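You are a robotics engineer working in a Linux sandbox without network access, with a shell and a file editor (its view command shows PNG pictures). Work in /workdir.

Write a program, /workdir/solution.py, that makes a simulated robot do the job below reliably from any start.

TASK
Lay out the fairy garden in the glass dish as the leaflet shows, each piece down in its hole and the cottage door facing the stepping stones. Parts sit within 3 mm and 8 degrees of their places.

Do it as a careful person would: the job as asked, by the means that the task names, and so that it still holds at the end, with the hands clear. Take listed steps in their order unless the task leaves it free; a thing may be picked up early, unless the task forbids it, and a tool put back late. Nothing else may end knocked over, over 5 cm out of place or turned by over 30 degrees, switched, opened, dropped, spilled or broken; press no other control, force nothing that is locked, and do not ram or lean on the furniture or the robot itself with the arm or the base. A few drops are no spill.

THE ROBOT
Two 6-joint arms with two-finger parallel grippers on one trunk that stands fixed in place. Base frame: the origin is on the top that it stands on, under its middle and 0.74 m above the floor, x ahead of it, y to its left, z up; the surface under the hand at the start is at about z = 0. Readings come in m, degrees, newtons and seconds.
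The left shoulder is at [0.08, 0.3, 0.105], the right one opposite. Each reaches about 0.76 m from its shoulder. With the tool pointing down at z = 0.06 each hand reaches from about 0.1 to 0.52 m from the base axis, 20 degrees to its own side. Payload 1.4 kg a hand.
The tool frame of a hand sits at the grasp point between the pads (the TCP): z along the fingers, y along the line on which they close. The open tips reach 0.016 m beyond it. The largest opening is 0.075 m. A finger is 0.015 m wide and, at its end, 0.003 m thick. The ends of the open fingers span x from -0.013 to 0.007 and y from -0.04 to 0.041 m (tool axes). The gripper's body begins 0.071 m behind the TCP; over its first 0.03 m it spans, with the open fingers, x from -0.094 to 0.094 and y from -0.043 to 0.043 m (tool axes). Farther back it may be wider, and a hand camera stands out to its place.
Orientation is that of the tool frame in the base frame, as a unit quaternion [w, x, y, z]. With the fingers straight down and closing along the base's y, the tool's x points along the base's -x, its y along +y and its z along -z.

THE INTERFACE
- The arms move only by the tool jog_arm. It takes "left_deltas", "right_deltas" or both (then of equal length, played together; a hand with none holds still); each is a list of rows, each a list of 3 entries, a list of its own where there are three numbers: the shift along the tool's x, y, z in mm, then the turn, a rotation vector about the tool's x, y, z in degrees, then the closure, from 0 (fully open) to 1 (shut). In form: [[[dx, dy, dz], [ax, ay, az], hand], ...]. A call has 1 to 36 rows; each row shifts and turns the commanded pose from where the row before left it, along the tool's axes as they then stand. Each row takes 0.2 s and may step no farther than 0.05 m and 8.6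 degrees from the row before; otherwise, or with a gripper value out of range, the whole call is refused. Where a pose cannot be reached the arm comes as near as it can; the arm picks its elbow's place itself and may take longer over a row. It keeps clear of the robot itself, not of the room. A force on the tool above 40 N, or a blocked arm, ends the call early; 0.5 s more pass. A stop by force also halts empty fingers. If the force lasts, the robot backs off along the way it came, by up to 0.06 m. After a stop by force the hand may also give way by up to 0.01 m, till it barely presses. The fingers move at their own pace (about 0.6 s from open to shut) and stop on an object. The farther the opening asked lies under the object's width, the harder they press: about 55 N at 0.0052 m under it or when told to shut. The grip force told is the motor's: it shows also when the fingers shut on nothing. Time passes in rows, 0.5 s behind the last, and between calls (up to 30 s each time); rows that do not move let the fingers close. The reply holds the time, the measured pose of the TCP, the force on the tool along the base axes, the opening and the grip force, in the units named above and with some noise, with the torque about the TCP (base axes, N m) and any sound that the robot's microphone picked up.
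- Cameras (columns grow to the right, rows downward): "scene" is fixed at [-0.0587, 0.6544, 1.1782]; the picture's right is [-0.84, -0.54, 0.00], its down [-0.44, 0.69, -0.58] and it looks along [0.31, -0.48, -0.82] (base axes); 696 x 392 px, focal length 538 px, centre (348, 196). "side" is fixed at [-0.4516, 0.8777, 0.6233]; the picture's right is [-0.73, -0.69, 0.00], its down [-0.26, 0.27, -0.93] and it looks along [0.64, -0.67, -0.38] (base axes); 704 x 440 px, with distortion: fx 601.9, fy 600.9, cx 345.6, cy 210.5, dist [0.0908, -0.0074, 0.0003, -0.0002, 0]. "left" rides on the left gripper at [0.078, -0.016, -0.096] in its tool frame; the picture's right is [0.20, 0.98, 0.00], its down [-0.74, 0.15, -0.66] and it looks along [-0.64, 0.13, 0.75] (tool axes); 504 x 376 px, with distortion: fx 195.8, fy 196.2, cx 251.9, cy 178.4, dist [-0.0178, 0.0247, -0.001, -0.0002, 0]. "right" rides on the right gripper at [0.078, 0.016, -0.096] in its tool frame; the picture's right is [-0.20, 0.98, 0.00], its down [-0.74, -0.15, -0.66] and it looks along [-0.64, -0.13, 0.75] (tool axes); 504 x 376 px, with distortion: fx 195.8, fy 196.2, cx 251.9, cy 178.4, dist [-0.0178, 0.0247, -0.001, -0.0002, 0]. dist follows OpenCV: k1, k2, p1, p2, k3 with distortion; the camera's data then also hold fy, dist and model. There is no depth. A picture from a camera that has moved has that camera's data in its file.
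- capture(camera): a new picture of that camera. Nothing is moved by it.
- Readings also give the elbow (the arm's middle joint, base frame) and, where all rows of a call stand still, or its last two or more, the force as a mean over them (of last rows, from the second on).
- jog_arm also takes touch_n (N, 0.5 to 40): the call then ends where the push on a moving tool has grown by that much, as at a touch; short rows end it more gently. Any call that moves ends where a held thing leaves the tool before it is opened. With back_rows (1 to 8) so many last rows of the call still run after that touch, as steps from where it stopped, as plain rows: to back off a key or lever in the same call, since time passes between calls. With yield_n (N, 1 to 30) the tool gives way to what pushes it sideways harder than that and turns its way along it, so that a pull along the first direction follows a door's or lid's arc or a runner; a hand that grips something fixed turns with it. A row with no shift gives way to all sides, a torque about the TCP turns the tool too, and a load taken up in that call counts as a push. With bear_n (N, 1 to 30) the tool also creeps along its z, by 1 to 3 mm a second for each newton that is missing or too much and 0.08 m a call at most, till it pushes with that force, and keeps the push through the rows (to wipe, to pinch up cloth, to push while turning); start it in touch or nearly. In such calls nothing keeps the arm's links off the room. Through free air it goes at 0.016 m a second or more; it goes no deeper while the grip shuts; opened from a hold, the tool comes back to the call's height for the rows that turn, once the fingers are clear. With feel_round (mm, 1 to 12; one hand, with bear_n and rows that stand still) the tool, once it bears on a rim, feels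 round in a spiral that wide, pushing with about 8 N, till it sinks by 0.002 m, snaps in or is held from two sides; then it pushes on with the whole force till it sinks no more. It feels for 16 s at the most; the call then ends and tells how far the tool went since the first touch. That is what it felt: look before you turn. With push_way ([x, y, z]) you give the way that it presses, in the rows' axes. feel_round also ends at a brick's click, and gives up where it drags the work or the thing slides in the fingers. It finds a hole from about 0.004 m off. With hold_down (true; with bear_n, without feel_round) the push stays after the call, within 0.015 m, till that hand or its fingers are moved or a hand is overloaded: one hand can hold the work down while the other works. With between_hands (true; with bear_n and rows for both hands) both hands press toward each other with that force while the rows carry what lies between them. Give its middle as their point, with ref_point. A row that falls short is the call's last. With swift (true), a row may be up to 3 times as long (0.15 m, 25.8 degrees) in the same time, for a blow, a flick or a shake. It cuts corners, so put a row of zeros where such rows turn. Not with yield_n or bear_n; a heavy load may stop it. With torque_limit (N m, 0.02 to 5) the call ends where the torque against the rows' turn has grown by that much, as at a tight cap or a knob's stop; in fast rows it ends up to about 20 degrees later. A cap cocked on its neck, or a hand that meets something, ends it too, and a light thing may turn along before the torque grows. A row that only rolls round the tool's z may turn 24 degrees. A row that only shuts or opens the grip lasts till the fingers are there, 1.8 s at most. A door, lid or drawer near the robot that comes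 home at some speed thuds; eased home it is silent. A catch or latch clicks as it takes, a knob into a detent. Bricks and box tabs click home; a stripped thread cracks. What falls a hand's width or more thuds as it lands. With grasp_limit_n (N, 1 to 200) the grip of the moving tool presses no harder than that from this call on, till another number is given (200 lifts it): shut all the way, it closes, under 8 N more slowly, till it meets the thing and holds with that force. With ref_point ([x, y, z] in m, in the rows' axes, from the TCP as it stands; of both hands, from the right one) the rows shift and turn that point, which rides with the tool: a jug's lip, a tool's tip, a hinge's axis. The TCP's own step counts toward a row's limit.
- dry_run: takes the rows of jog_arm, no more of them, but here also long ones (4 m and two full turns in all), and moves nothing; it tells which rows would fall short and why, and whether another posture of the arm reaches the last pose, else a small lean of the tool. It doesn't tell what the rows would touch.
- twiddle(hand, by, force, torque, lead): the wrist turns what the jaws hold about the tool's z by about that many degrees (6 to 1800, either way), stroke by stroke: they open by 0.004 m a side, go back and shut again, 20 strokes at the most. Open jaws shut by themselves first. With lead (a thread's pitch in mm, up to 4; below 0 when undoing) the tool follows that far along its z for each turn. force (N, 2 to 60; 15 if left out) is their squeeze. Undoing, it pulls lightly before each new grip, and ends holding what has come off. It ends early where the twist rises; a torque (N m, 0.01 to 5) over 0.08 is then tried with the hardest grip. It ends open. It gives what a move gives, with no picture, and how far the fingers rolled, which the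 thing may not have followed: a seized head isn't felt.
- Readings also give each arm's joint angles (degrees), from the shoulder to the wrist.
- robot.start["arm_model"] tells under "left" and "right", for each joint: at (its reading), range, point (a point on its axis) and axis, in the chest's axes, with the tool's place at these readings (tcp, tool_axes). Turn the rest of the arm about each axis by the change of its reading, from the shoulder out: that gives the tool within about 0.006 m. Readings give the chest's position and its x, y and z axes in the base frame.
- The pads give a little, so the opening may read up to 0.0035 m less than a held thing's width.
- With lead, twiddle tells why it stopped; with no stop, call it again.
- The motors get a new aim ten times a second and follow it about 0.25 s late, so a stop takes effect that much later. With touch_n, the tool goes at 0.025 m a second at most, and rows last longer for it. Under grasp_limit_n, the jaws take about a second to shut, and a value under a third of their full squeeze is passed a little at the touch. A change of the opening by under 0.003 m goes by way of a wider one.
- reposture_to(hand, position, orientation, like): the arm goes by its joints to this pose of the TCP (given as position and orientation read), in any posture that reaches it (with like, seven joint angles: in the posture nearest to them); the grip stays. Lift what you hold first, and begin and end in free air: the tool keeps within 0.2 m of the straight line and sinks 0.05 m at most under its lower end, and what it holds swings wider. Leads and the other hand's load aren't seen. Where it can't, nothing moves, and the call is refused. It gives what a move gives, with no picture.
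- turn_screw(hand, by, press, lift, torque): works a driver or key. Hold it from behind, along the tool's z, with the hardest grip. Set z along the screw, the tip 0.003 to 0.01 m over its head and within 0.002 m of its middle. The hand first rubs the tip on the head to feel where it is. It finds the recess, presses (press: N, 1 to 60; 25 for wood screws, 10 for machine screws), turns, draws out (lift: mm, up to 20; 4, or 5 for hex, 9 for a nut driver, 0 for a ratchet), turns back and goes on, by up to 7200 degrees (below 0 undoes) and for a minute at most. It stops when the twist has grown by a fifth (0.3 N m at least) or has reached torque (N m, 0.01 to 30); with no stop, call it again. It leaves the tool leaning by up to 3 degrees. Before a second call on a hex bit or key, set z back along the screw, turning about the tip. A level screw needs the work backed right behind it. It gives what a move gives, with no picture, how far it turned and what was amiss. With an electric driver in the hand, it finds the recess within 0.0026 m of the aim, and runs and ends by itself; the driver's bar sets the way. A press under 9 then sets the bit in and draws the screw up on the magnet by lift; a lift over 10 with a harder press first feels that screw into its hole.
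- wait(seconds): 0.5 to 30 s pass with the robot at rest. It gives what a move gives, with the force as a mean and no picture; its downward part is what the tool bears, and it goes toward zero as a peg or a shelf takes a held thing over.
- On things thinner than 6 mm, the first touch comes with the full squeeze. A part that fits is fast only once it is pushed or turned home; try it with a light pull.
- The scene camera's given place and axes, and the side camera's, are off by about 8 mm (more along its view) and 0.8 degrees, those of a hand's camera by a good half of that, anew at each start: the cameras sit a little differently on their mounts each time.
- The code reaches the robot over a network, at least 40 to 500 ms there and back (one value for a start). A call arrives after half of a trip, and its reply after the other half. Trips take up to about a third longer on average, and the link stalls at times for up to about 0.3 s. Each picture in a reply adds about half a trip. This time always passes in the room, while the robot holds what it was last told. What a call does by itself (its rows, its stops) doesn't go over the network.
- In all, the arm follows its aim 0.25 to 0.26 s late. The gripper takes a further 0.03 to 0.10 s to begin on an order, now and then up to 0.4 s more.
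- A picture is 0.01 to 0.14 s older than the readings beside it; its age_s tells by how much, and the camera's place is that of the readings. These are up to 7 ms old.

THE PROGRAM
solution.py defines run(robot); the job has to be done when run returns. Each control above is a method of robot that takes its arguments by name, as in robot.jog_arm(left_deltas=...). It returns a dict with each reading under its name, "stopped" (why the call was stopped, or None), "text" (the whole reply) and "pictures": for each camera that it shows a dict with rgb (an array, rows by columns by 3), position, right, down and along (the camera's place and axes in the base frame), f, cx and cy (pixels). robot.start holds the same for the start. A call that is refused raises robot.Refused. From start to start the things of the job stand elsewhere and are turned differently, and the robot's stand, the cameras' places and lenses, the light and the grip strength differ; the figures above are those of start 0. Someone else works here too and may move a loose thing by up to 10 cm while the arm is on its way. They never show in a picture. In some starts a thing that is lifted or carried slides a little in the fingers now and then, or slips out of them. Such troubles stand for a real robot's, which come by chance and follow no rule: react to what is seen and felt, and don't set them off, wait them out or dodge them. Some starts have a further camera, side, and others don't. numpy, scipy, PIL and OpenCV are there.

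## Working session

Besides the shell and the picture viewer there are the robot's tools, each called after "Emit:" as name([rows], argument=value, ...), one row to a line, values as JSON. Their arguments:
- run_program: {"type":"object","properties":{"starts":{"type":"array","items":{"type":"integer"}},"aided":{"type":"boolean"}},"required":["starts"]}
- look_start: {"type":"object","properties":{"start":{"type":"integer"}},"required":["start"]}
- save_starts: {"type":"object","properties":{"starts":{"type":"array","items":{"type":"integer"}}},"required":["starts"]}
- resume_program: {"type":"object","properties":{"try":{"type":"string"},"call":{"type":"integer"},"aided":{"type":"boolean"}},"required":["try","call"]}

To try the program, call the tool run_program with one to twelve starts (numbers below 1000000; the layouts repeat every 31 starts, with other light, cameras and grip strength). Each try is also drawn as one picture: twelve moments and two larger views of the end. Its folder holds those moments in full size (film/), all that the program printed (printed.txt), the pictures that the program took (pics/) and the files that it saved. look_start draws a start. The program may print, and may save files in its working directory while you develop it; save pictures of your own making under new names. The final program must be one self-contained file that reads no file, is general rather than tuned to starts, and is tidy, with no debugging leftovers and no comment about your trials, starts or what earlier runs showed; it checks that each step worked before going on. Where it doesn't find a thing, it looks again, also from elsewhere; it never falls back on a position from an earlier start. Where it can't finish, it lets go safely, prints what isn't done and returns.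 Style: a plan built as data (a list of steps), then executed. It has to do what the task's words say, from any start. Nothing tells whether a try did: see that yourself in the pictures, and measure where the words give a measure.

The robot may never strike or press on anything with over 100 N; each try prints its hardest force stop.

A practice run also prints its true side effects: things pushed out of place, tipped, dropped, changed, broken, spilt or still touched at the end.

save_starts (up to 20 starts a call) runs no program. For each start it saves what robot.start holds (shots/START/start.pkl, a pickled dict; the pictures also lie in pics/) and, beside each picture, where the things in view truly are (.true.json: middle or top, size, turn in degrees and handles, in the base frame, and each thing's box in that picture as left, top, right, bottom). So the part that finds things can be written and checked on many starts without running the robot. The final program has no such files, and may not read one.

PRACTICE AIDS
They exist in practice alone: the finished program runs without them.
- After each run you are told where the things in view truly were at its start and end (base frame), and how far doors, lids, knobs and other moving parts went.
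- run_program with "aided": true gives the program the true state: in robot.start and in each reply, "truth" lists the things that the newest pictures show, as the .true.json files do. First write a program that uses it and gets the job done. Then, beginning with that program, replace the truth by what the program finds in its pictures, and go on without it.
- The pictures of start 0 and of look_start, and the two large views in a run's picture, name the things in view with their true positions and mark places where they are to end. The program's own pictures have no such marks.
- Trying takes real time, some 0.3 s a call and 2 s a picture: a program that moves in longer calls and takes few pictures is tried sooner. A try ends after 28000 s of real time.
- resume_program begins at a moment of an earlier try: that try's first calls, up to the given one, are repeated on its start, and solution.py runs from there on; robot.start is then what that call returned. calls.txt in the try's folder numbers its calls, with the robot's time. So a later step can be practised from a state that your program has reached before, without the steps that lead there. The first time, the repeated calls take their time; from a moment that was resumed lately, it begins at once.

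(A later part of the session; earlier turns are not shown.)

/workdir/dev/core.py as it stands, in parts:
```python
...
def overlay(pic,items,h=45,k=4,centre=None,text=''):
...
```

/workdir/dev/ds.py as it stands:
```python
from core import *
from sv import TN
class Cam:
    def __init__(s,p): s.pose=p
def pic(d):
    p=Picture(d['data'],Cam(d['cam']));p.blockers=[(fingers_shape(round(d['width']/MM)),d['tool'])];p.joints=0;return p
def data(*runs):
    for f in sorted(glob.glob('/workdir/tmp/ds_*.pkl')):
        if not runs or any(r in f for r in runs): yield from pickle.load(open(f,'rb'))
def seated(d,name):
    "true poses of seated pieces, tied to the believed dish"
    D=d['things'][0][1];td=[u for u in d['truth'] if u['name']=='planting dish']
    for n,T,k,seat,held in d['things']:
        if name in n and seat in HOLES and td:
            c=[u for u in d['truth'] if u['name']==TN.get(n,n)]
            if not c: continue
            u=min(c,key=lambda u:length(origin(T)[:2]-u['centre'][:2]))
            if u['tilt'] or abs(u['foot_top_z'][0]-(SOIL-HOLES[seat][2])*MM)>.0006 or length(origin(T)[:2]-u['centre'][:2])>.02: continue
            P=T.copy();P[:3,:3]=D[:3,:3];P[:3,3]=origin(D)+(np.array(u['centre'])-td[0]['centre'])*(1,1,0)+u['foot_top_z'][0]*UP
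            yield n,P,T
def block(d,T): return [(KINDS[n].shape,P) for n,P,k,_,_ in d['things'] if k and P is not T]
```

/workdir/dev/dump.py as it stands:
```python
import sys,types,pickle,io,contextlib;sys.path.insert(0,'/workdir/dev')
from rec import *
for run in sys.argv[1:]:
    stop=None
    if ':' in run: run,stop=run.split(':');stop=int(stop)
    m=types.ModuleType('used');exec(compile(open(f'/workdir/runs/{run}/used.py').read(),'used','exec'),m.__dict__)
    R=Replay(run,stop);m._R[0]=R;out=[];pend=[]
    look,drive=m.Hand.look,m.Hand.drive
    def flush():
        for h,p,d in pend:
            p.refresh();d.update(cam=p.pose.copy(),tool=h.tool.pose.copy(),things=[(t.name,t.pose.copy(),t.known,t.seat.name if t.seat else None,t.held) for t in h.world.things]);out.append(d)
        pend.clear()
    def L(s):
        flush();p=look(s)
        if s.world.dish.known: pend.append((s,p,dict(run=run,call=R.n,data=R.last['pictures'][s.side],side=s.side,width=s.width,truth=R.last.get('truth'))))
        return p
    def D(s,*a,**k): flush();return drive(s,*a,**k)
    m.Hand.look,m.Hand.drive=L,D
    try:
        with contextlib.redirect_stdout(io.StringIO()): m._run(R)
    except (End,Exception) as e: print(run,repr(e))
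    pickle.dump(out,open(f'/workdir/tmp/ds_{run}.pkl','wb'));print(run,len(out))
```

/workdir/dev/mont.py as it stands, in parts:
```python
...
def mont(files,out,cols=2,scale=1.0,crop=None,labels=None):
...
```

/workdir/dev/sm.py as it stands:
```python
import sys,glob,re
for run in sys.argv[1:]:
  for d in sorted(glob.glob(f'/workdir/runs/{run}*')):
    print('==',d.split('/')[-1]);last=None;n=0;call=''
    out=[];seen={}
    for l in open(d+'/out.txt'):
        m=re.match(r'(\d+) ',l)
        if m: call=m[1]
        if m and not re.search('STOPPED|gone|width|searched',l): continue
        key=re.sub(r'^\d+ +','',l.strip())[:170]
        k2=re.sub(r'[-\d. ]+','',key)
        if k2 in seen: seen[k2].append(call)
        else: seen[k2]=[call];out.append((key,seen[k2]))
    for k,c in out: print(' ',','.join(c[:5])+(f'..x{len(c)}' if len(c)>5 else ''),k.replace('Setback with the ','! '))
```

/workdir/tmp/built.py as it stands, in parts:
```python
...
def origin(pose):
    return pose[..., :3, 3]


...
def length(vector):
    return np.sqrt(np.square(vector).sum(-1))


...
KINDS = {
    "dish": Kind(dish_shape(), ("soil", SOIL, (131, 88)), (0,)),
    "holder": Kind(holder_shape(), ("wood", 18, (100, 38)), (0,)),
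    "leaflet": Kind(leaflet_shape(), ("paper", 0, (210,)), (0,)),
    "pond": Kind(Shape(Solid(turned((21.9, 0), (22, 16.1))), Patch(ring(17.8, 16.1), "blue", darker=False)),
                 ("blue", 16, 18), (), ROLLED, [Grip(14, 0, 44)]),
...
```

Emit:
run_program(starts=[2,3,4,5,22,26,30,19], aided=true)

```text
start 2: the program ran to its end; ended at 166 s after 106 calls; force stops 0; side effects: none; picture: runs/018_start2/film.png
truly, at the start (base frame, m): planting dish middle [0.275, -0.015, 0.028], turned -83.0 degrees; stepping stone middle [0.559, 0.302, 0.008], turned -120.0 degrees; stepping stone middle [0.435, -0.044, 0.008], turned 176.0 degrees; toy pond middle [0.359, 0.191, 0.008], turned 169.0 degrees; moss plug middle [0.259, 0.303, 0.018], turned 130.0 degrees; toy cottage middle [0.193, -0.45, 0.021], turned 100.0 degrees; button fern middle [0.286, 0.369, 0.041], turned 177.0 degrees; button fern middle [0.411, 0.296, 0.041], turned 151.0 degrees; red toadstool middle [0.574, -0.326, 0.023], turned -133.0 degrees; red toadstool middle [0.468, -0.458, 0.023], turned -177.0 degrees; yellow toadstool middle [0.217, -0.314, 0.023], turned -165.0 degrees; picket fence middle [0.405, -0.33, 0.03], turned 0.0 degrees; picket fence middle [0.405, -0.365, 0.03], turned 0.0 degrees; cottage roof middle [0.079, -0.091, 0.021], turned 100.0 degrees; chimney pot middle [0.282, -0.304, 0.01], turned 131.0 degrees; ornament holder middle [0.405, -0.28, 0.01], turned -90.0 degrees
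truly, at the end (base frame, m): planting dish middle [0.275, -0.015, 0.028], turned -83.0 degrees; stepping stone middle [0.559, 0.302, 0.008], turned -120.0 degrees; toy pond middle [0.26, -0.096, 0.052], turned -30.0 degrees; moss plug middle [0.259, 0.303, 0.018], turned 130.0 degrees; toy cottage middle [0.193, -0.45, 0.021], turned 100.0 degrees; button fern middle [0.286, 0.369, 0.041], turned 177.0 degrees; button fern middle [0.411, 0.296, 0.041], turned 151.0 degrees; red toadstool middle [0.574, -0.326, 0.023], turned -133.0 degrees; red toadstool middle [0.468, -0.458, 0.023], turned -177.0 degrees; yellow toadstool middle [0.217, -0.314, 0.023], turned -165.0 degrees; picket fence middle [0.405, -0.33, 0.03], turned 0.0 degrees; picket fence middle [0.405, -0.365, 0.03], turned 0.0 degrees; cottage roof middle [0.079, -0.091, 0.021], turned 100.0 degrees; chimney pot middle [0.282, -0.304, 0.01], turned 131.0 degrees; glass tube middle [0.395, -0.497, 0.066], turned -90.0 degrees; oak upright middle [0.265, -0.585, 0.064], turned -90.0 degrees
CRASH

start 3: the program ran to its end; ended at 667 s after 534 calls; force stops 0; side effects: none; picture: runs/018_start3/film.png
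truly, at the start (base frame, m): planting dish middle [0.281, -0.006, 0.028], turned -83.0 degrees; stepping stone middle [0.433, 0.028, 0.008], turned 109.0 degrees; stepping stone middle [0.497, 0.37, 0.008], turned 116.0 degrees; toy pond middle [0.454, 0.275, 0.008], turned -31.0 degrees; moss plug middle [0.155, 0.318, 0.018], turned -53.0 degrees; toy cottage middle [0.298, -0.304, 0.021], turned 180.0 degrees; button fern middle [0.347, 0.222, 0.041], turned -125.0 degrees; button fern middle [0.253, 0.394, 0.041], turned -24.0 degrees; red toadstool middle [0.452, -0.063, 0.023], turned 110.0 degrees; red toadstool middle [0.268, -0.24, 0.023], turned 176.0 degrees; yellow toadstool middle [0.47, -0.409, 0.023], turned -132.0 degrees; picket fence middle [0.405, -0.33, 0.03], turned 0.0 degrees; picket fence middle [0.405, -0.365, 0.03], turned 0.0 degrees; cottage roof middle [0.2, -0.421, 0.021], turned 89.0 degrees; chimney pot middle [0.304, -0.192, 0.01], turned 34.0 degrees; ornament holder middle [0.405, -0.28, 0.01], turned -90.0 degrees
truly, at the end (base frame, m): planting dish middle [0.281, -0.006, 0.028], turned -83.0 degrees; stepping stone middle [0.281, -0.009, 0.052], turned 170.0 degrees; stepping stone middle [0.24, -0.007, 0.052], turned 171.0 degrees; toy pond middle [0.265, -0.086, 0.052], turned -5.0 degrees; moss plug middle [0.244, 0.087, 0.058], turned 152.0 degrees; toy cottage middle [0.331, 0.001, 0.063], turned -83.0 degrees; button fern middle [0.344, -0.093, 0.075], turned 141.0 degrees; button fern middle [0.321, 0.094, 0.075], turned -79.0 degrees; red toadstool middle [0.29, 0.044, 0.059], turned -13.0 degrees; red toadstool middle [0.24, 0.036, 0.059], turned -133.0 degrees; yellow toadstool middle [0.304, -0.051, 0.059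], turned -38.0 degrees; picket fence middle [0.199, 0.048, 0.059], turned -83.0 degrees; picket fence middle [0.213, -0.073, 0.059], turned 97.0 degrees; cottage roof middle [0.33, 0.001, 0.097], turned 97.0 degrees; chimney pot middle [0.33, 0.0, 0.116], turned 65.0 degrees; glass tube middle [0.395, -0.497, 0.066], turned -90.0 degrees

start 4: the program ran to its end; ended at 1239 s after 823 calls; force stops 0; side effects: none; picture: runs/018_start4/film.png
truly, at the start (base frame, m): planting dish middle [0.32, 0.141, 0.028], turned -87.0 degrees; stepping stone middle [0.46, 0.136, 0.008], turned -126.0 degrees; stepping stone middle [0.16, 0.093, 0.008], turned -14.0 degrees; toy pond middle [0.307, 0.447, 0.008], turned 130.0 degrees; moss plug middle [0.144, 0.385, 0.018], turned -44.0 degrees; toy cottage middle [0.128, 0.197, 0.021], turned 118.0 degrees; button fern middle [0.419, 0.341, 0.041], turned -2.0 degrees; button fern middle [0.496, 0.563, 0.041], turned 145.0 degrees; red toadstool middle [0.538, -0.189, 0.023], turned 166.0 degrees; red toadstool middle [0.278, -0.204, 0.023], turned 55.0 degrees; yellow toadstool middle [0.23, -0.253, 0.023], turned 167.0 degrees; picket fence middle [0.376, -0.223, 0.03], turned 1.0 degrees; picket fence middle [0.376, -0.258, 0.03], turned 1.0 degrees; cottage roof middle [0.226, -0.131, 0.021], turned -9.0 degrees; chimney pot middle [0.215, -0.032, 0.01], turned 32.0 degrees; ornament holder middle [0.375, -0.173, 0.01], turned -89.0 degrees
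truly, at the end (base frame, m): planting dish middle [0.32, 0.141, 0.028], turned -87.0 degrees; stepping stone middle [0.28, 0.141, 0.052], turned 130.0 degrees; stepping stone middle [0.32, 0.136, 0.052], turned 34.0 degrees; toy pond middle [0.3, 0.061, 0.052], turned 58.0 degrees; moss plug middle [0.288, 0.234, 0.058], turned -32.0 degrees; toy cottage middle [0.371, 0.144, 0.063], turned -87.0 degrees; button fern middle [0.379, 0.048, 0.075], turned -144.0 degrees; button fern middle [0.367, 0.239, 0.075], turned -70.0 degrees; red toadstool middle [0.331, 0.189, 0.059], turned 179.0 degrees; red toadstool middle [0.281, 0.184, 0.059], turned 141.0 degrees; yellow toadstool middle [0.341, 0.094, 0.059], turned -128.0 degrees; picket fence middle [0.241, 0.199, 0.059], turned 93.0 degrees; picket fence middle [0.249, 0.078, 0.059], turned 93.0 degrees; cottage roof middle [0.37, 0.144, 0.097], turned 93.0 degrees; chimney pot middle [0.37, 0.143, 0.116], turned 115.0 degrees; oak upright middle [0.265, -0.435, 0.064], turned -90.0 degrees

start 5: the program ran to its end; ended at 1326 s after 1005 calls; force stops 0; side effects: none; picture: runs/018_start5/film.png
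truly, at the start (base frame, m): planting dish middle [0.255, 0.1, 0.028], turned -90.0 degrees; stepping stone middle [0.148, 0.336, 0.008], turned -147.0 degrees; stepping stone middle [0.255, 0.44, 0.008], turned -58.0 degrees; toy pond middle [0.406, 0.207, 0.008], turned 178.0 degrees; moss plug middle [0.156, 0.453, 0.018], turned 169.0 degrees; toy cottage middle [0.115, 0.158, 0.021], turned 71.0 degrees; button fern middle [0.396, 0.112, 0.041], turned -63.0 degrees; button fern middle [0.347, 0.406, 0.041], turned -38.0 degrees; red toadstool middle [0.172, -0.124, 0.023], turned -51.0 degrees; red toadstool middle [0.186, -0.227, 0.023], turned 180.0 degrees; yellow toadstool middle [0.408, 0.04, 0.023], turned 110.0 degrees; picket fence middle [0.282, -0.227, 0.03], turned -30.0 degrees; picket fence middle [0.264, -0.257, 0.03], turned -30.0 degrees; cottage roof middle [0.033, -0.12, 0.021], turned -130.0 degrees; chimney pot middle [0.108, -0.37, 0.01], turned 49.0 degrees; glass tube middle [0.345, -0.397, 0.066], turned -90.0 degrees
truly, at the end (base frame, m): planting dish middle [0.255, 0.1, 0.028], turned -90.0 degrees; stepping stone middle [0.255, 0.096, 0.052], turned 127.0 degrees; stepping stone middle [0.215, 0.102, 0.052], turned -158.0 degrees; toy pond middle [0.229, 0.022, 0.052], turned 43.0 degrees; moss plug middle [0.228, 0.196, 0.058], turned 32.0 degrees; toy cottage middle [0.304, 0.1, 0.063], turned -90.0 degrees; button fern middle [0.307, 0.005, 0.075], turned -35.0 degrees; button fern middle [0.307, 0.194, 0.075], turned -19.0 degrees; red toadstool middle [0.269, 0.147, 0.059], turned -3.0 degrees; red toadstool middle [0.22, 0.146, 0.059], turned 5.0 degrees; yellow toadstool middle [0.273, 0.052, 0.059], turned 74.0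 degrees; picket fence middle [0.18, 0.162, 0.059], turned 90.0 degrees; picket fence middle [0.18, 0.041, 0.059], turned -90.0 degrees; cottage roof middle [0.304, 0.099, 0.097], turned -90.0 degrees; chimney pot middle [0.108, -0.37, 0.01], turned 49.0 degrees; glass tube middle [0.345, -0.397, 0.066], turned -90.0 degrees

start 22: the program ran to its end; ended at 744 s after 571 calls; force stops 0; side effects: none; picture: runs/018_start22/film.png
truly, at the start (base frame, m): planting dish middle [0.333, 0.209, 0.028], turned -94.0 degrees; stepping stone middle [0.501, 0.393, 0.008], turned -157.0 degrees; stepping stone middle [0.179, 0.245, 0.008], turned 75.0 degrees; toy pond middle [0.425, 0.438, 0.008], turned -169.0 degrees; moss plug middle [0.317, 0.444, 0.018], turned 70.0 degrees; toy cottage middle [0.557, -0.147, 0.021], turned 162.0 degrees; button fern middle [0.374, 0.598, 0.041], turned -69.0 degrees; button fern middle [0.149, 0.407, 0.041], turned 78.0 degrees; red toadstool middle [0.198, -0.088, 0.023], turned 81.0 degrees; red toadstool middle [0.235, -0.16, 0.023], turned 35.0 degrees; yellow toadstool middle [0.261, 0.007, 0.023], turned -5.0 degrees; picket fence middle [0.334, -0.193, 0.03], turned 2.0 degrees; picket fence middle [0.335, -0.228, 0.03], turned 2.0 degrees; cottage roof middle [0.11, -0.09, 0.021], turned -65.0 degrees; chimney pot middle [0.24, -0.053, 0.01], turned 14.0 degrees; glass tube middle [0.395, -0.297, 0.066], turned -90.0 degrees
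truly, at the end (base frame, m): planting dish middle [0.333, 0.209, 0.028], turned -94.0 degrees; stepping stone middle [0.293, 0.214, 0.052], turned 98.0 degrees; stepping stone middle [0.333, 0.204, 0.052], turned 151.0 degrees; toy pond middle [0.302, 0.132, 0.052], turned 140.0 degrees; moss plug middle [0.314, 0.305, 0.058], turned 99.0 degrees; toy cottage middle [0.383, 0.206, 0.063], turned 86.0 degrees; button fern middle [0.392, 0.299, 0.075], turned 170.0 degrees; button fern middle [0.378, 0.11, 0.075], turned -34.0 degrees; red toadstool middle [0.301, 0.256, 0.059], turned 65.0 degrees; red toadstool middle [0.351, 0.255, 0.059], turned 95.0 degrees; yellow toadstool middle [0.348, 0.159, 0.059], turned -73.0 degrees; picket fence middle [0.263, 0.275, 0.059], turned -94.0 degrees; picket fence middle [0.255, 0.155, 0.059], turned 86.0 degrees; cottage roof middle [0.383, 0.206, 0.097], turned -94.0 degrees; chimney pot middle [0.383, 0.206, 0.116], turned -7.0 degrees; oak upright middle [0.265, -0.385, 0.064], turned -90.0 degrees

start 26: the program ran to its end; ended at 675 s after 526 calls; force stops 0; side effects: fg fence0 is still touched; picture: runs/018_start26/film.png
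truly, at the start (base frame, m): planting dish middle [0.287, 0.09, 0.028], turned 90.0 degrees; stepping stone middle [0.46, 0.342, 0.008], turned -101.0 degrees; stepping stone middle [0.323, 0.398, 0.008], turned -160.0 degrees; toy pond middle [0.232, 0.346, 0.008], turned 105.0 degrees; moss plug middle [0.434, 0.272, 0.018], turned -175.0 degrees; toy cottage middle [0.18, -0.348, 0.021], turned -21.0 degrees; button fern middle [0.304, 0.506, 0.041], turned -45.0 degrees; button fern middle [0.114, 0.474, 0.041], turned -145.0 degrees; red toadstool middle [0.432, 0.11, 0.023], turned 44.0 degrees; red toadstool middle [0.05, -0.086, 0.023], turned -79.0 degrees; yellow toadstool middle [0.271, -0.109, 0.023], turned 103.0 degrees; picket fence middle [0.435, -0.222, 0.03], turned 6.0 degrees; picket fence middle [0.439, -0.257, 0.03], turned 6.0 degrees; cottage roof middle [0.562, -0.3, 0.021], turned -5.0 degrees; chimney pot middle [0.33, -0.178, 0.01], turned 66.0 degrees; glass tube middle [0.395, -0.397, 0.066], turned -90.0 degrees
truly, at the end (base frame, m): planting dish middle [0.287, 0.09, 0.028], turned 90.0 degrees; stepping stone middle [0.327, 0.087, 0.052], turned 168.0 degrees; stepping stone middle [0.287, 0.094, 0.052], turned 136.0 degrees; toy pond middle [0.312, 0.168, 0.052], turned 68.0 degrees; moss plug middle [0.313, -0.006, 0.058], turned 155.0 degrees; toy cottage middle [0.237, 0.09, 0.063], turned -90.0 degrees; button fern middle [0.235, 0.185, 0.075], turned -59.0 degrees; button fern middle [0.234, -0.004, 0.075], turned 77.0 degrees; red toadstool middle [0.323, 0.044, 0.059], turned 85.0 degrees; red toadstool middle [0.273, 0.042, 0.059], turned -23.0 degrees; yellow toadstool middle [0.269, 0.138, 0.059], turned 118.0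 degrees; picket fence middle [0.371, 0.15, 0.107], turned 89.0 degrees; picket fence middle [0.363, 0.029, 0.059], turned 90.0 degrees; cottage roof middle [0.237, 0.09, 0.097], turned -91.0 degrees; chimney pot middle [0.238, 0.09, 0.116], turned 100.0 degrees; fairy garden leaflet middle [0.594, 0.106, 0.133], turned -92.0 degrees
CRASH

start 30: the program ran to its end; ended at 728 s after 597 calls; force stops 0; side effects: none; picture: runs/018_start30/film.png
truly, at the start (base frame, m): planting dish middle [0.34, -0.016, 0.028], turned -85.0 degrees; stepping stone middle [0.43, 0.16, 0.008], turned -147.0 degrees; stepping stone middle [0.173, 0.027, 0.008], turned 121.0 degrees; toy pond middle [0.406, 0.381, 0.008], turned 173.0 degrees; moss plug middle [0.428, 0.278, 0.018], turned 57.0 degrees; toy cottage middle [0.594, -0.376, 0.021], turned -173.0 degrees; button fern middle [0.118, 0.173, 0.041], turned 17.0 degrees; button fern middle [0.16, 0.345, 0.041], turned 45.0 degrees; red toadstool middle [0.22, -0.385, 0.023], turned -127.0 degrees; red toadstool middle [0.354, -0.183, 0.01], turned 131.0 degrees; yellow toadstool middle [0.554, -0.279, 0.023], turned -98.0 degrees; picket fence middle [0.42, -0.325, 0.03], turned 2.0 degrees; picket fence middle [0.421, -0.36, 0.03], turned 2.0 degrees; cottage roof middle [0.185, -0.07, 0.021], turned 138.0 degrees; chimney pot middle [0.229, -0.234, 0.01], turned 140.0 degrees; ornament holder middle [0.419, -0.275, 0.01], turned -88.0 degrees
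truly, at the end (base frame, m): planting dish middle [0.34, -0.016, 0.028], turned -85.0 degrees; stepping stone middle [0.299, -0.015, 0.052], turned 132.0 degrees; stepping stone middle [0.339, -0.02, 0.052], turned 125.0 degrees; toy pond middle [0.321, -0.094, 0.052], turned 1.0 degrees; moss plug middle [0.305, 0.078, 0.058], turned -12.0 degrees; toy cottage middle [0.39, -0.011, 0.063], turned -85.0 degrees; button fern middle [0.399, -0.105, 0.075], turned 5.0 degrees; button fern middle [0.384, 0.084, 0.075], turned 15.0 degrees; red toadstool middle [0.3, 0.027, 0.059], turned -16.0 degrees; red toadstool middle [0.35, 0.034, 0.059], turned -23.0 degrees; yellow toadstool middle [0.361, -0.062, 0.059], turned -39.0 degrees; picket fence middle [0.259, 0.041, 0.059], turned -85.0 degrees; picket fence middle [0.269, -0.08, 0.059], turned 95.0 degrees; cottage roof middle [0.39, -0.011, 0.097], turned 95.0 degrees; chimney pot middle [0.389, -0.011, 0.116], turned -169.0 degrees; glass tube middle [0.395, -0.497, 0.066], turned -90.0 degrees

start 19: the program ran to its end; ended at 1068 s after 688 calls; force stops 0; side effects: none; picture: runs/018_start19/film.png
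truly, at the start (base frame, m): planting dish middle [0.317, 0.218, 0.028], turned -85.0 degrees; stepping stone middle [0.354, 0.413, 0.008], turned 176.0 degrees; stepping stone middle [0.121, 0.143, 0.008], turned 11.0 degrees; toy pond middle [0.355, 0.515, 0.008], turned 149.0 degrees; moss plug middle [0.166, 0.375, 0.018], turned 61.0 degrees; toy cottage middle [0.206, 0.031, 0.021], turned 138.0 degrees; button fern middle [0.505, 0.53, 0.041], turned -33.0 degrees; button fern middle [0.179, 0.543, 0.041], turned -42.0 degrees; red toadstool middle [0.548, -0.044, 0.023], turned -169.0 degrees; red toadstool middle [0.354, 0.037, 0.023], turned -148.0 degrees; yellow toadstool middle [0.225, -0.054, 0.023], turned -74.0 degrees; picket fence middle [0.421, -0.164, 0.03], turned 1.0 degrees; picket fence middle [0.422, -0.199, 0.03], turned 1.0 degrees; cottage roof middle [0.081, -0.072, 0.021], turned -51.0 degrees; chimney pot middle [0.14, 0.061, 0.01], turned 4.0 degrees; glass tube middle [0.395, -0.297, 0.066], turned -90.0 degrees
truly, at the end (base frame, m): planting dish middle [0.317, 0.219, 0.028], turned -85.0 degrees; stepping stone middle [0.276, 0.218, 0.052], turned 105.0 degrees; stepping stone middle [0.317, 0.215, 0.052], turned 40.0 degrees; toy pond middle [0.299, 0.139, 0.052], turned 81.0 degrees; moss plug middle [0.282, 0.311, 0.058], turned 50.0 degrees; toy cottage middle [0.366, 0.223, 0.063], turned -85.0 degrees; button fern middle [0.377, 0.129, 0.075], turned 107.0 degrees; button fern middle [0.359, 0.317, 0.075], turned -20.0 degrees; red toadstool middle [0.277, 0.261, 0.059], turned 178.0 degrees; red toadstool middle [0.327, 0.267, 0.059], turned 72.0 degrees; yellow toadstool middle [0.339, 0.173, 0.059], turned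 -153.0 degrees; picket fence middle [0.236, 0.274, 0.059], turned 95.0 degrees; picket fence middle [0.247, 0.154, 0.059], turned 95.0 degrees; cottage roof middle [0.365, 0.223, 0.097], turned -85.0 degrees; chimney pot middle [0.366, 0.223, 0.116], turned 66.0 degrees; oak upright middle [0.265, -0.385, 0.064], turned -90.0 degrees
```

```bash
cd /workdir; python dev/sm.py 018
```

```text
== 018_start19
  46 ROUTE pond left cost 0.2 tilt 0 width 44 pond [37.2 34.3 83.6 62.0  1.1 -2.6]
  73 ROUTE stone left cost 0.3 tilt 0 width 24 door stone [-64.2  -9.0 136.9  52.1   2.6 -15.7]
  100 ROUTE stone left cost 0.3 tilt 0 width 24 gate stone [ 25.6  22.3 102.1  55.8   1.3 -28.2]
  129 ROUTE cottage left cost 0.1 tilt 0 width 44 cottage [-68.3  14.2 108.5  57.1   2.4  63.1]
  156 ROUTE roof right cost 14.9 tilt 20 width 52 None [ 72.5  18.8 112.3  64.5 -10.7  32.2]
  183 ROUTE roof left cost 0.2 tilt 0 width 52 cottage top [-74.2  27.9  92.1  59.7   2.7 -73.9]
  188 gone yellow toadstool 0.02 | err [ 0.1 16.4 12.7] tilt 0/77 foot -0.009
  212,289,331 Looking for the yellow toadstool.
  236,309,353 searched yellow toadstool True | err [ 0.2  3.6 -0.1] tilt 75/77 foot -0.009
  236 ROUTE chimney left cost 1.8 tilt 5 width 14 roof peg [-71.5   4.7 122.8  47.3   3.0   5.1]
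  263,309 ROUTE yellow toadstool right cost 16.0 tilt 45 width 24 None [ 39.3 -13.5 148.6  12.8 -34.7 -44.0]
  353 ROUTE yellow toadstool right cost 13.8 tilt 43 width 24 right toadstool [ 61.4 -22.6 155.6   2.5   3.9   4.4]
  382 ROUTE red toadstool left cost 1.2 tilt 5 width 24 left toadstool [-48.3  36.7  75.8  70.2  -1.8  56.4]
  412 ROUTE red toadstool left cost 8.3 tilt 35 width 24 front toadstool [-36.4  57.1  43.1  45.6  -7.9 -14.8]
  442,629 ROUTE fern left cost 0.9 tilt 0 width 36 left fern [ 65.6  13.4 110.5  55.9   0.9  -5.1]
  470 ROUTE fern left cost 4.6 tilt 15 width 36 right fern [  37.1   45.1   66.7   62.0   15.2 -112.7]
  504 ROUTE moss left cost 0.3 tilt 0 width 36 moss [ 50.5 -22.0 144.7  57.2   1.1 -45.1]
  543 ROUTE fence right cost 23.9 tilt 40 width 4 left fence [ 26.6   3.4 125.8  11.9  16.9  19.9]
  583 ROUTE fence right cost 2.3 tilt 10 width 52 right fence [ 26.8  30.8  85.8  66.5   9.9 -64.1]
  685 real 1368 cpu 94 MB 304
== 018_start2
  46 ROUTE pond left cost 1.2 tilt 5 width 44 pond [-28.9  19.3 107.6  56.8  -2.2  80.5]
  73 ROUTE stone right cost 0.7 tilt 0 width 24 door stone [ 28.4  42.0  70.8  68.1  -1.6 103.5]
  101,106 ROUTE stone left cost 3.2 tilt 15 width 24 gate stone [  0.7  56.0  45.1  66.6  -2.1 -14.3]
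  106 Setback: the stone stands otherwise than it seemed.
  106 Traceback (most recent call last):
  106,106 File "solution.py", line 2103, in run
  106 else: _run(_R[0])
  106 ~~~~^^^^^^^
  106 work(gardener)  # DEV
  106 ~~~~^^^^^^^^^^
  106 File "solution.py", line 2052, in work
  106 gardener.place(step)
  106 ~~~~~~~~~~~~~~^^^^^^
  106 File "solution.py", line 2000, in place
  106 persist(self.advance, piece, goal, tries=1)
  106 ~~~~~~~^^^^^^^^^^^^^^^^^^^^^^^^^^^^^^^^^^^^
  106 File "solution.py", line 1683, in persist
  106 action(*arguments)
  106 ~~~~~~^^^^^^^^^^^^
  106 File "solution.py", line 2092, in _advance
  106 return _adv(self,*a)
  106 File "solution.py", line 1991, in advance
  106 self.fetch(piece, route)
  106 ~~~~~~~~~~^^^^^^^^^^^^^^
  106 File "solution.py", line 1783, in fetch
  106 hand.travel(self.above(hand, route.pose), self.terrain(), open_for(route.width))
  106 ~~~~~~~~~~~^^^^^^^^^^^^^^^^^^^^^^^^^^^^^^^^^^^^^^^^^^^^^^^^^^^^^^^^^^^^^^^^^^^^^
  106 File "solution.py", line 1426, in travel
  106 way = self.way_to(goal, terrain, max(opening or 0, self.width))
  106 File "solution.py", line 1447, in way_to
  106 joints = np.vstack([np.linspace(a, b, 2 + int(abs(b - a).max() / (2 * DEG)))
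  106 ~~~^^^^^^^^^^^^^^^^^^^^^^^^^^^^^^
  106 ValueError: cannot convert float NaN to integer
  106 real 313 cpu 42 MB 304
== 018_start22
  46 ROUTE pond left cost 0.2 tilt 0 width 44 pond [21.2 38.0 77.2 63.1  0.4  0.8]
  72 ROUTE stone left cost 0.4 tilt 0 width 24 door stone [-42.4 -24.1 146.8  55.9   1.8  54.0]
  101 ROUTE stone left cost 1.2 tilt 0 width 24 gate stone [ 16.9  44.9  65.6  67.7   0.6 -65.4]
  128,135 ROUTE cottage right cost 10.7 tilt 20 width 36 None [18.3 52.8 47.2 62.3 11.2 36.7]
  135,224 Setback: the cottage stands otherwise than it seemed.
  162,191,219 ROUTE cottage left cost 0.0 tilt 0 width 44 cottage [-47.8  37.7  73.2  67.0   2.0   2.0]
  224 ROUTE roof left cost 0.3 tilt 0 width 52 cottage top [-77.8  26.7  92.5  58.0   2.3 -96.8]
  251 ROUTE chimney left cost 2.1 tilt 10 width 14 roof peg [-62.3  29.5  88.5  56.4  -7.3 -65.7]
  284 ROUTE yellow toadstool left cost 0.4 tilt 0 width 24 right toadstool [-56.3  29.3  85.5  63.1   2.1   2.9]
  310 ROUTE red toadstool left cost 1.2 tilt 5 width 24 left toadstool [ -63.8   46.0   58.6   70.8    6.9 -108.0]
  337 ROUTE red toadstool left cost 0.1 tilt 0 width 24 front toadstool [-65.8  35.9  74.6  66.9   2.4 -61.2]
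  366 ROUTE fern left cost 1.1 tilt 0 width 36 left fern [ 49.7  38.3  73.5  66.1  -0.0 -74.3]
  395 ROUTE fern left cost 0.9 tilt 0 width 36 right fern [ 61.3 -20.2 141.6  56.4  -0.3 -25.0]
  427 ROUTE moss left cost 0.7 tilt 5 width 36 moss [ 30.0  12.3 112.7  48.2  -0.1   1.8]
  454,489 ROUTE fence left cost 13.8 tilt 30 width 52 left fence [-59.2  53.8  44.8  51.6  16.4  30.9]
  468,472 Setback: the left hand would come too near the robot.
  518 ROUTE fence right cost 3.7 tilt 15 width 52 right fence [ 30.4  14.8 110.4  61.5  13.0 -58.1]
  568 real 1009 cpu 69 MB 303
== 018_start26
  46 ROUTE pond left cost 0.2 tilt 0 width 44 pond [ 14.2  -6.8 135.2  50.6  -0.0   3.1]
  74 ROUTE stone left cost 0.3 tilt 0 width 24 door stone [ 20.4  15.1 111.7  52.0  -0.1   1.2]
  100 ROUTE stone left cost 0.3 tilt 0 width 24 gate stone [ 10.1  38.0  77.4  63.2   0.1 -40.1]
  126,187 ROUTE cottage right cost 1.1 tilt 5 width 44 cottage [  2.9 -22.3 144.3  63.3   5.6 -66.8]
  175,175 Setback: the cottage can't be set down the way it is held.
  213 ROUTE roof right cost 25.3 tilt 15 width 45 None [ 0.4 57.1 43.8 66.6  2.1  4.1]
  235 ROUTE roof left cost 1.0 tilt 5 width 52 cottage top [-81.1  49.3  55.3  71.6  -3.6  98.4]
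  271 ROUTE chimney right cost 4.1 tilt 15 width 14 roof peg [ 23.6   7.9 119.9  39.8   0.2  -1.5]
  300 ROUTE yellow toadstool left cost 0.8 tilt 0 width 24 right toadstool [-58.0  42.3  64.1  71.2   1.5 -97.4]
  331 ROUTE red toadstool left cost 0.6 tilt 0 width 24 left toadstool [-94.1  36.2  72.8  67.9   1.3  14.3]
  363 ROUTE red toadstool left cost 0.1 tilt 0 width 24 front toadstool [-32.5  38.1  72.0  68.1   0.9  57.5]
  392 ROUTE fern left cost 0.9 tilt 0 width 36 left fern [ 75.0  -6.4 131.2  53.4  -1.1  -2.7]
  422 ROUTE fern left cost 1.0 tilt 0 width 36 right fern [40.9 22.5 98.5 57.7 -0.6 -0.2]
  453 ROUTE moss left cost 0.5 tilt 0 width 36 moss [-9.6 30.2 88.8 59.9  0.5 52.3]
  481 ROUTE fence right cost 2.6 tilt 10 width 52 left fence [ 4.8 28.5 86.3 67.4 10.7 87.0]
  512 ROUTE fence right cost 19.9 tilt 30 width 4 right fence [ 12.5  11.9 112.4  28.5   3.8   4.4]
  526 Traceback (most recent call last):
  526,526 File "solution.py", line 2103, in run
  526 else: _run(_R[0])
  526 ~~~~^^^^^^^
  526 work(gardener)  # DEV
  526 ~~~~^^^^^^^^^^
  526 File "solution.py", line 2052, in work
  526 gardener.place(step)
  526 ~~~~~~~~~~~~~~^^^^^^
  526 File "solution.py", line 2000, in place
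  526 persist(self.advance, piece, goal, tries=1)
  526 ~~~~~~~^^^^^^^^^^^^^^^^^^^^^^^^^^^^^^^^^^^^
  526 File "solution.py", line 1683, in persist
  526 action(*arguments)
  526 ~~~~~~^^^^^^^^^^^^
  526 File "solution.py", line 2092, in _advance
  526 return _adv(self,*a)
  526 File "solution.py", line 1992, in advance
  526 self.deliver(route.hand, route.goal)
  526 ~~~~~~~~~~~~^^^^^^^^^^^^^^^^^^^^^^^^
  526 File "solution.py", line 1895, in deliver
  526 goal = self.insert(hand, piece, goal)
  526 File "solution.py", line 1847, in insert
  526 goal = self.bring(hand, piece, goal)
  526 File "solution.py", line 1834, in bring
  526 hand.travel(self.above(hand, raised(planned, goal.depth), (0.03, 0.022, 0.016, 0.012)), terrain)
  526 ~~~~~~~~~~~^^^^^^^^^^^^^^^^^^^^^^^^^^^^^^^^^^^^^^^^^^^^^^^^^^^^^^^^^^^^^^^^^^^^^^^^^^^^^^^^^^^^^
  526 File "solution.py", line 1426, in travel
  526 way = self.way_to(goal, terrain, max(opening or 0, self.width))
  526 File "solution.py", line 1447, in way_to
  526 joints = np.vstack([np.linspace(a, b, 2 + int(abs(b - a).max() / (2 * DEG)))
  526 ~~~^^^^^^^^^^^^^^^^^^^^^^^^^^^^^^
  526 ValueError: cannot convert float NaN to integer
  526 real 930 cpu 57 MB 303
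== 018_start3
  46 ROUTE pond left cost 0.7 tilt 0 width 44 pond [ -2.9  35.9  80.2  59.2   0.1 -12.2]
  72,95 ROUTE stone left cost 0.6 tilt 0 width 24 door stone [-31.9  40.6  71.8  62.6   0.9 -94.9]
  75 Setback: the stone is not where it was.
  75 Looking for the stone.
  95 searched stone True | err [-1.3  0.6 -0.5] tilt 0/0 foot 0.0
  127 ROUTE stone left cost 0.5 tilt 0 width 24 gate stone [ 3.7 40.4 73.0 62.0  0.0 71.0]
  154 ROUTE cottage right cost 0.6 tilt 5 width 36 cottage [ -1.1   2.5 122.1  52.0  -0.1   2.0]
  182 ROUTE roof right cost 1.3 tilt 10 width 52 cottage top [-37.1 -13.8 138.8  48.3  -5.2 -33.1]
  212 ROUTE chimney right cost 3.7 tilt 15 width 14 roof peg [ 23.1   0.7 127.7  38.3   0.6   6.5]
  240 ROUTE yellow toadstool right cost 3.4 tilt 20 width 24 right toadstool [-13.8  28.5  87.8  46.8   8.9  27.7]
  269 ROUTE red toadstool right cost 1.5 tilt 5 width 24 left toadstool [ 23.5  41.8  67.7  70.8  -5.6 104.5]
  297 ROUTE red toadstool right cost 0.2 tilt 5 width 24 front toadstool [ 16.1  -2.6 126.1  53.2  -1.0  -3.8]
  325 ROUTE fern left cost 0.9 tilt 0 width 36 left fern [ 29.0  -1.9 127.5  50.3  -0.3  -2.5]
  355 ROUTE fern left cost 3.2 tilt 15 width 36 right fern [-16.3   0.9 123.5  35.9   2.1   5.9]
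  382 ROUTE fern right cost 3.1 tilt 8 width 36 right fern [36.2 19.7 93.6 59.8  0.9  2.9]
  416 ROUTE moss left cost 5.7 tilt 5 width 36 moss [ 30.5 -28.3 148.5  60.1   1.6 -23.5]
  447 ROUTE fence right cost 0.5 tilt 4 width 52 left fence [ -0.4  19.7  99.5  62.3  -4.5 -87.0]
  477 ROUTE fence right cost 0.9 tilt 10 width 52 right fence [-12.7  20.8  97.4  60.9  10.0  79.9]
  531 real 929 cpu 67 MB 305
== 018_start30
  46 ROUTE pond left cost 1.2 tilt 5 width 44 pond [12.4 35.3 82.8 66.1 -1.2  4.2]
  72 ROUTE stone right cost 0.4 tilt 0 width 24 door stone [72.9 27.1 93.3 57.9 -2.4 -7.2]
  100 ROUTE stone left cost 0.6 tilt 0 width 24 gate stone [-14.1  29.4  91.2  58.6   0.1 -89.6]
  128 ROUTE cottage right cost 4.4 tilt 25 width 36 cottage [-10.0  50.0  53.9  50.9  -8.1 -10.6]
  160 ROUTE roof right cost 2.6 tilt 15 width 52 cottage top [ 61.9  -4.2 130.3  37.9   1.4  19.0]
  186 ROUTE chimney right cost 3.4 tilt 15 width 14 roof peg [ 20.2 -22.6 145.3  42.9   4.7  29.3]
  245 ROUTE yellow toadstool right cost 4.1 tilt 20 width 24 right toadstool [ 2.0 41.7 66.5 51.1  2.3 15.2]
  273 ROUTE red toadstool right cost 23.1 tilt 15 width 24 None [ 10.2  21.4 106.4  54.4 -16.1  30.3]
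  301 ROUTE red toadstool right cost 10.1 tilt 41 width 24 left toadstool [ 73.9 -20.3 152.6   4.4  -2.8   4.6]
  331 ROUTE red toadstool right cost 0.3 tilt 5 width 24 front toadstool [-30.4 -12.3 133.8  52.8  -1.0   2.8]
  363,394 ROUTE fern left cost 1.4 tilt 5 width 36 left fern [ 36.8 -19.1 142.6  61.0   0.8 -20.8]
  435,441 ROUTE fern right cost 1.7 tilt 0 width 36 right fern [ 88.5  44.8  61.0  72.1  -2.0 -96.9]
  441 Setback: the right hand would come too near the robot.
  470 ROUTE moss left cost 1.2 tilt 5 width 36 moss [-3.5 28.3 91.0 55.0  0.3  2.2]
  499 ROUTE fence right cost 1.0 tilt 9 width 52 left fence [ -2.7  20.8  97.2  62.0 -10.4 -89.1]
  531 ROUTE fence right cost 0.9 tilt 10 width 52 right fence [-12.8  21.9  95.6  59.0   8.4  80.1]
  594 real 1022 cpu 71 MB 300
== 018_start4
  46 ROUTE pond left cost 0.2 tilt 0 width 44 pond [ 30.4  19.3 106.2  56.4   0.3  -2.5]
  73 ROUTE stone left cost 0.3 tilt 0 width 24 door stone [-65.4   5.4 123.3  53.1   1.2  14.1]
  100 ROUTE stone left cost 2.6 tilt 0 width 24 gate stone [ -15.9   37.9   77.8   66.1    0.9 -103.5]
  126,138,144,160,171..x12 ROUTE cottage left cost 2.1 tilt 15 width 36 cottage [-56.7  -2.8 132.7  67.1  -0.4   3.1]
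  137,153,159,182,583..x8 STOPPED None ["left hand out of reach, approached as far as the arm can: row 1 (row 1: the arm would meet the robot's body; short by 0.004 m and 0.0 degrees)"] [-0.5  1.2
  137,153,159,182,583..x8 Setback: the left hand stopped short (out of reach).
  144,165,187,192,204..x13 Setback: the left hand would come too near the robot.
  154,183,198,204,578..x11 ROUTE cottage left cost 9.5 tilt 5 width 44 None [-29.8 -24.2 144.9  64.2   5.2 -60.0]
  165,192,589,631 ROUTE cottage right cost 12.1 tilt 25 width 36 None [ 81.1  42.6  65.0  48.0 -15.4 -36.0]
  171,198,595,637 Setback: the right hand would come too near the robot.
  209,267 ROUTE yellow toadstool right cost 1.9 tilt 10 width 24 right toadstool [ 15.5   0.2 126.6  60.6  -1.2   2.2]
  214 Setback: the yellow toadstool is not where it was.
  214 Looking for the yellow toadstool.
  236 searched yellow toadstool True | err [-0.7 -1.9  0.3] tilt 75/77 foot -0.012
  236 ROUTE yellow toadstool right cost 19.4 tilt 16 width 24 None [ 20.6  -4.4 137.3  54.9  11.5 -98.6]
  297 ROUTE red toadstool right cost 6.5 tilt 30 width 24 left toadstool [ 10.3  32.4  83.5  35.6 -17.1 -33.3]
  325 ROUTE red toadstool left cost 4.3 tilt 20 width 24 front toadstool [-75.4  56.6  45.3  70.9 -17.3 112.8]
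  354 ROUTE fern left cost 3.2 tilt 10 width 36 left fern [ 23.4  52.8  51.5  73.6  -9.0 110.2]
  383 ROUTE fern left cost 1.3 tilt 0 width 36 right fern [ 6.4 34.2 81.4 66.3  0.6  0.8]
  409 ROUTE moss left cost 0.4 tilt 0 width 36 moss [ 53.0 -20.8 144.4  58.3   0.2 -31.1]
  442 ROUTE fence right cost 13.1 tilt 25 width 52 left fence [ 32.4  27.0  97.7  66.0  20.8 -58.5]
  506 ROUTE fence right cost 2.1 tilt 10 width 52 right fence [ 21.3  15.8 107.2  57.6   8.9 -71.6]
  625,646 The left arm stays as it stopped: it found no way there; nothing moved
  733 ROUTE roof left cost 1.2 tilt 10 width 52 cottage top [-68.7  46.7  60.1  65.7   6.1  27.6]
  768 ROUTE chimney left cost 2.3 tilt 10 width 14 roof peg [-65.0  24.3  97.5  52.8   8.4  44.5]
  820 real 1435 cpu 103 MB 304
== 018_start5
  46 ROUTE pond left cost 2.4 tilt 0 width 44 pond [ -8.4  25.6  97.6  60.7  -0.2 -89.7]
  72,92,154,170,232..x9 Setback: no hand can take the stone where it lies.
  72,92,154,170,232..x10 Looking for the stone.
  92,154,170,232,294..x10 searched stone True | err [ 438.4 -791.5    5.8] tilt 75/0 foot 0.0
  406 ROUTE stone left cost 2.6 tilt 5 width 24 door stone [ 28.3 -17.6 145.3  61.6   0.8 -17.3]
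  437,456 ROUTE stone left cost 0.3 tilt 0 width 24 gate stone [ 35.0  10.4 118.0  55.9  -1.0 -10.8]
  440 Setback: the stone is not where it was.
  481,491 ROUTE cottage right cost 4.1 tilt 20 width 44 cottage [ 82.2  42.7  62.2  67.4 -20.4 -79.1]
  486,491 Setback: the cottage stands otherwise than it seemed.
  486 ROUTE cottage left cost 1.5 tilt 15 width 44 cottage [-64.1 -27.4 144.2  56.1 -10.2 -41.7]
  531 ROUTE roof left cost 3.4 tilt 0 width 52 cottage top [-87.3  42.8  67.2  73.2   0.4 -45.0]
  561,567,571,575,579..x36 ROUTE chimney right cost 10.9 tilt 20 width 14 roof peg [-80.4  -8.6 143.7  61.9  -3.8  12.2]
  567,571,575,579,583..x36 Setback: the right hand would come too near the robot.
  611 ROUTE yellow toadstool left cost 1.1 tilt 10 width 24 right toadstool [-36.9  42.4  64.4  68.8   5.9  37.4]
  641 ROUTE red toadstool left cost 1.9 tilt 5 width 24 left toadstool [ -66.2   35.8   76.8   69.3    5.3 -103.9]
  669 ROUTE red toadstool right cost 1.6 tilt 8 width 24 front toadstool [ 21.2 -10.8 135.2  60.7  -2.7  23.9]
  700 ROUTE fern left cost 0.9 tilt 0 width 36 left fern [19.6 23.7 97.7 62.9 -0.8 -3.6]
  731 ROUTE fern left cost 3.4 tilt 5 width 36 right fern [-31.6  34.2  80.6  65.8   3.6  49.0]
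  760 ROUTE moss left cost 1.0 tilt 10 width 36 moss [ 54.4 -14.2 139.1  49.6  -4.4 -16.2]
  789 ROUTE fence right cost 3.0 tilt 10 width 52 left fence [ 28.8   8.7 116.0  61.4   4.9 -32.0]
  819 ROUTE fence right cost 0.2 tilt 0 width 52 right fence [ 20.5  -5.8 128.2  55.3  -0.1 -40.5]
  1002 Not done: the chimney is not in its place (roof peg).
  1002 real 1610 cpu 137 MB 340
```

```bash
cd /workdir; sed -i "s/'STOPPED|gone|width|searched'/'STOPPED|gone|  width|searched'/; s/        key=re.sub(r'^\\\\d+ +'/        if l.startswith('  '): continue\n&/" dev/sm.py; grep -E "facing|find cott|sight cott|ROUTE cott" runs/018_start22/out.txt runs/018_start26/out.txt -h | cut -c1-150; echo; dev/lg 018_start26 150 187 "hover|facing"
```

```text
46 find cottage [(0.68, 4.26, 554, -150, 0, 0)]
128 ROUTE cottage right cost 10.7 tilt 20 width 36 None [18.3 52.8 47.2 62.3 11.2 36.7]
133   sight cottage 0.86 [-0.0 -0.0  0.1  8.9  1.4  0.0] | err [ 6.0 -1.6  0.0] tilt 0/0 foot 0.0
133     facing 1.00 1.00
135   sight cottage 0.66 [-0.0 -0.0 -0.1 -9.4 -3.0 -0.0] | err [-3.4 -4.6  0.0] tilt 0/0 foot 0.0
135     facing 0.97 0.95
135 ROUTE cottage right cost 10.0 tilt 20 width 36 None [18.2 51.8 48.7 61.5 11.3 36.7]
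138   sight cottage 0.82 [-0.0 -0.0 -0.0  0.4  0.3 -0.0] | err [-3.0 -4.3  0.0] tilt 0/0 foot 0.0
138     facing 1.00 1.00
140   sight cottage 0.62 [-0.0 -0.0 -0.4  0.4 -0.7 -0.0] | err [-2.6 -5.0  0.0] tilt 0/0 foot 0.0
140     facing 0.87 0.90
149     facing 0.90 0.88
151     facing 0.88 0.84
162     facing 1.00 1.00
162 ROUTE cottage left cost 0.0 tilt 0 width 44 cottage [-47.8  37.7  73.2  67.0   2.0   2.0]
167   sight cottage 0.81 [-0.0 -0.0  0.1  0.1  0.3 -0.0] | err [-5.2 -2.3  0.0] tilt 0/0 foot 0.0
167     facing 0.91 0.92
169   sight cottage 0.81 [-0.0 -0.0  0.1  0.0 -0.0 -0.0] | err [-5.4 -2.5  0.0] tilt 0/0 foot 0.0
169     facing 0.95 0.91
178     facing 0.90 0.91
180     facing 0.89 0.90
188     facing 0.92 0.92
191     facing 0.87 0.97
191 ROUTE cottage left cost 0.5 tilt 1 width 36 cottage [ -9.7  11.9 101.7  64.6   0.9 -90.5]
194   sight cottage 0.91 [-0.1  0.1 -0.0 -0.1  0.2  0.2] | err [-6.7 -1.6 -0.1] tilt 0/0 foot 0.042
194     facing 0.97 0.99
196   sight cottage 0.92 [ 0.0  0.1 -0.1 -0.0 -0.1 -0.1] | err [-6.7 -1.7 -0.2] tilt 0/0 foot 0.042
196     facing 0.99 1.00
206     facing 0.65 0.61
208     facing 0.64 0.58
216     facing 0.82 0.95
219     facing 0.99 0.69
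219 ROUTE cottage left cost 0.5 tilt 0 width 36 cottage [ -9.4  11.9 101.6  64.8   1.1 -89.9]
222   sight cottage 0.91 [-0.1  0.0  0.0  0.1 -0.0 -0.1] | err [-6.2 -1.3 -0.1] tilt 0/0 foot 0.042
222     facing 0.98 1.00
224   sight cottage 0.81 [ 0.1  0.0 -0.1 -0.0 -0.1 -0.1] | err [-6.2 -1.3 -0.2] tilt 0/0 foot 0.042
224     facing 0.89 0.98
46 find cottage [(0.67, 4.21, 184, -349, 0, 0)]
126 ROUTE cottage right cost 1.1 tilt 5 width 44 cottage [  2.9 -22.3 144.3  63.3   5.6 -66.8]
131   sight cottage 0.82 [-0.0 -0.0  0.1  0.1  0.1  0.0] | err [ 4.5 -0.4  0.0] tilt 0/0 foot 0.0
131     facing 0.91 0.93
134   sight cottage 0.82 [ 0.0 -0.0 -0.0 -0.0  0.1  0.0] | err [ 4.4 -0.3  0.1] tilt 0/0 foot 0.0
134     facing 0.92 0.91
144     facing 0.76 0.82
146     facing 0.75 0.82
152     facing 0.74 0.80
158     facing 0.72 0.80
165     facing 0.75 0.79
175     facing 0.71 0.80
178     facing 0.90 0.94
180     facing 0.91 0.93
187     facing 0.91 0.94
187 ROUTE cottage right cost 2.4 tilt 15 width 44 cottage [ 76.3  26.8  88.9  57.9 -13.0 -58.7]
190   sight cottage 0.74 [ 0.0  0.0  0.0  0.0  0.2 -0.0] | err [0.7 0.8 0.0] tilt 0/0 foot 0.0
190     facing 0.88 0.93
192   sight cottage 0.64 [ 0.0  0.0  0.0 -0.1  0.1 -0.0] | err [0.7 0.8 0.0] tilt 0/0 foot 0.0
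192     facing 0.84 0.91
201     facing 0.84 0.91
203     facing 0.86 0.90
210     facing 0.86 0.84
213     facing 1.00 1.00

152 watch [57.6 77.2] [0 0 0 0 0 -0.0] | err [-1.5 0 -1.2] tilt 0/0 foot 057
155 landed 1 0.3 of 8.0 [0.1 0 0.2 -0.6 0.7 -6.5] [-0.1 4.0 8.1] | err [-2.4 -0.8 -1.4] tilt 0/0 foot 05
158 watch [57.2 77.9] [0 0 0 0 0 -0.0] | err [-0.9 0 -1.4] tilt 0/0 foot 057
162 landed 2 0.6 of 8.0 [-0.4 0.2 0.3 -0.2 -0.7 -6.0] [-0.1 4.3 8.1] | err [-1.9 -0.6 -1.9] tilt 0/0 foot 05
165 watch [59.7 77.3] [0 0 0 0 0 0] | err [-1.1 -0.3 -1.8] tilt 0/0 foot 061
168 landed 3 0.3 of 8.0 [-0.3 -0.1 -0.1 -2.2 -0.4 -6.0] [-0.3 3.5 8.1] | err [-1.7 0.1 -1.9] tilt 0/0 foot 05
172 landed 4 1.0 of 8.0 [-0.3 0.4 0 1.0 -0.8 -5.0] [-0.6 4.8 7.9] | err [-2.1 -0.4 -1.9] tilt 0/0 foot 049
175 watch [55.1 76.2] [-15.5 -2.0 179.3 0 0 -0.0] | err [-1.5 -0.6 -1.1] tilt 0/1 foot 055
Setback: the cottage can't be set down the way it is held.
178 watch [74.4 nan] [0.1 -0.3 0 -0.1 0 -0.1] | err [0.6 1.8 -1.5] tilt 1/1 foot 037
180 watch [72.1 nan] [0 -0.1 0 -0.1 0 0] | err [0.3 1.4 -1.4] tilt 0/0 foot 009
183 landed 0 1.6 of 0 [-0.7 0 0 -0.2 -1.1 1.6] [-1.4 0 7.6] | err [0.2 1.8 -1.5] tilt 1/0 foot 0
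187 verify 0.82 False | err [0.7 0.6 0] tilt 0/0 foot 0
187 ROUTE cottage right cost 2.4 tilt 15 width 44 cottage [76.3 26.8 88.9 57.9 -13.0 -58.7]
```

```bash
cd /workdir/dev; (for s in 22 26 4 3; do python dump.py 018_start$s; done & for s in 19 5 30 2; do python dump.py 018_start$s; done; wait); cat > o3.py <<'E'
# o3.py name h cols RUN:call,call ...   overlay of believed poses
from ds import *
name=sys.argv[1];h=int(sys.argv[2]);ims=[]
for a in sys.argv[4:]:
    run,calls=a.split(':');calls=list(map(int,calls.split(',')))
    for d in data(run+'.pkl'):
        if d['call'] in calls:
            p=pic(d);c=[(n,T) for n,T,k,_,_ in d['things'] if name in n];n,T=min(c,key=lambda x:length(origin(x[1])-origin(d['tool'])))
            ims.append(overlay(p,[(KINDS[n].shape,T,block(d,T))],h,max(1,round(240/(2*h))),text=f"{run[-2:]} {d['call']}"))
mont(ims,'/workdir/tmp/a.png',int(sys.argv[3]))
E
python o3.py cott 60 6 018_start22:133,167,188,191,216,219,222,224 018_start26:131,146,175,187,190,192,203,210,213
```

```text
018_start22 111
018_start19 133
018_start26 ValueError('cannot convert float NaN to integer')
018_start26 97
018_start4 149
018_start5 253
018_start3 102
018_start30 108
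018_start2 ValueError('cannot convert float NaN to integer')
018_start2 12
```

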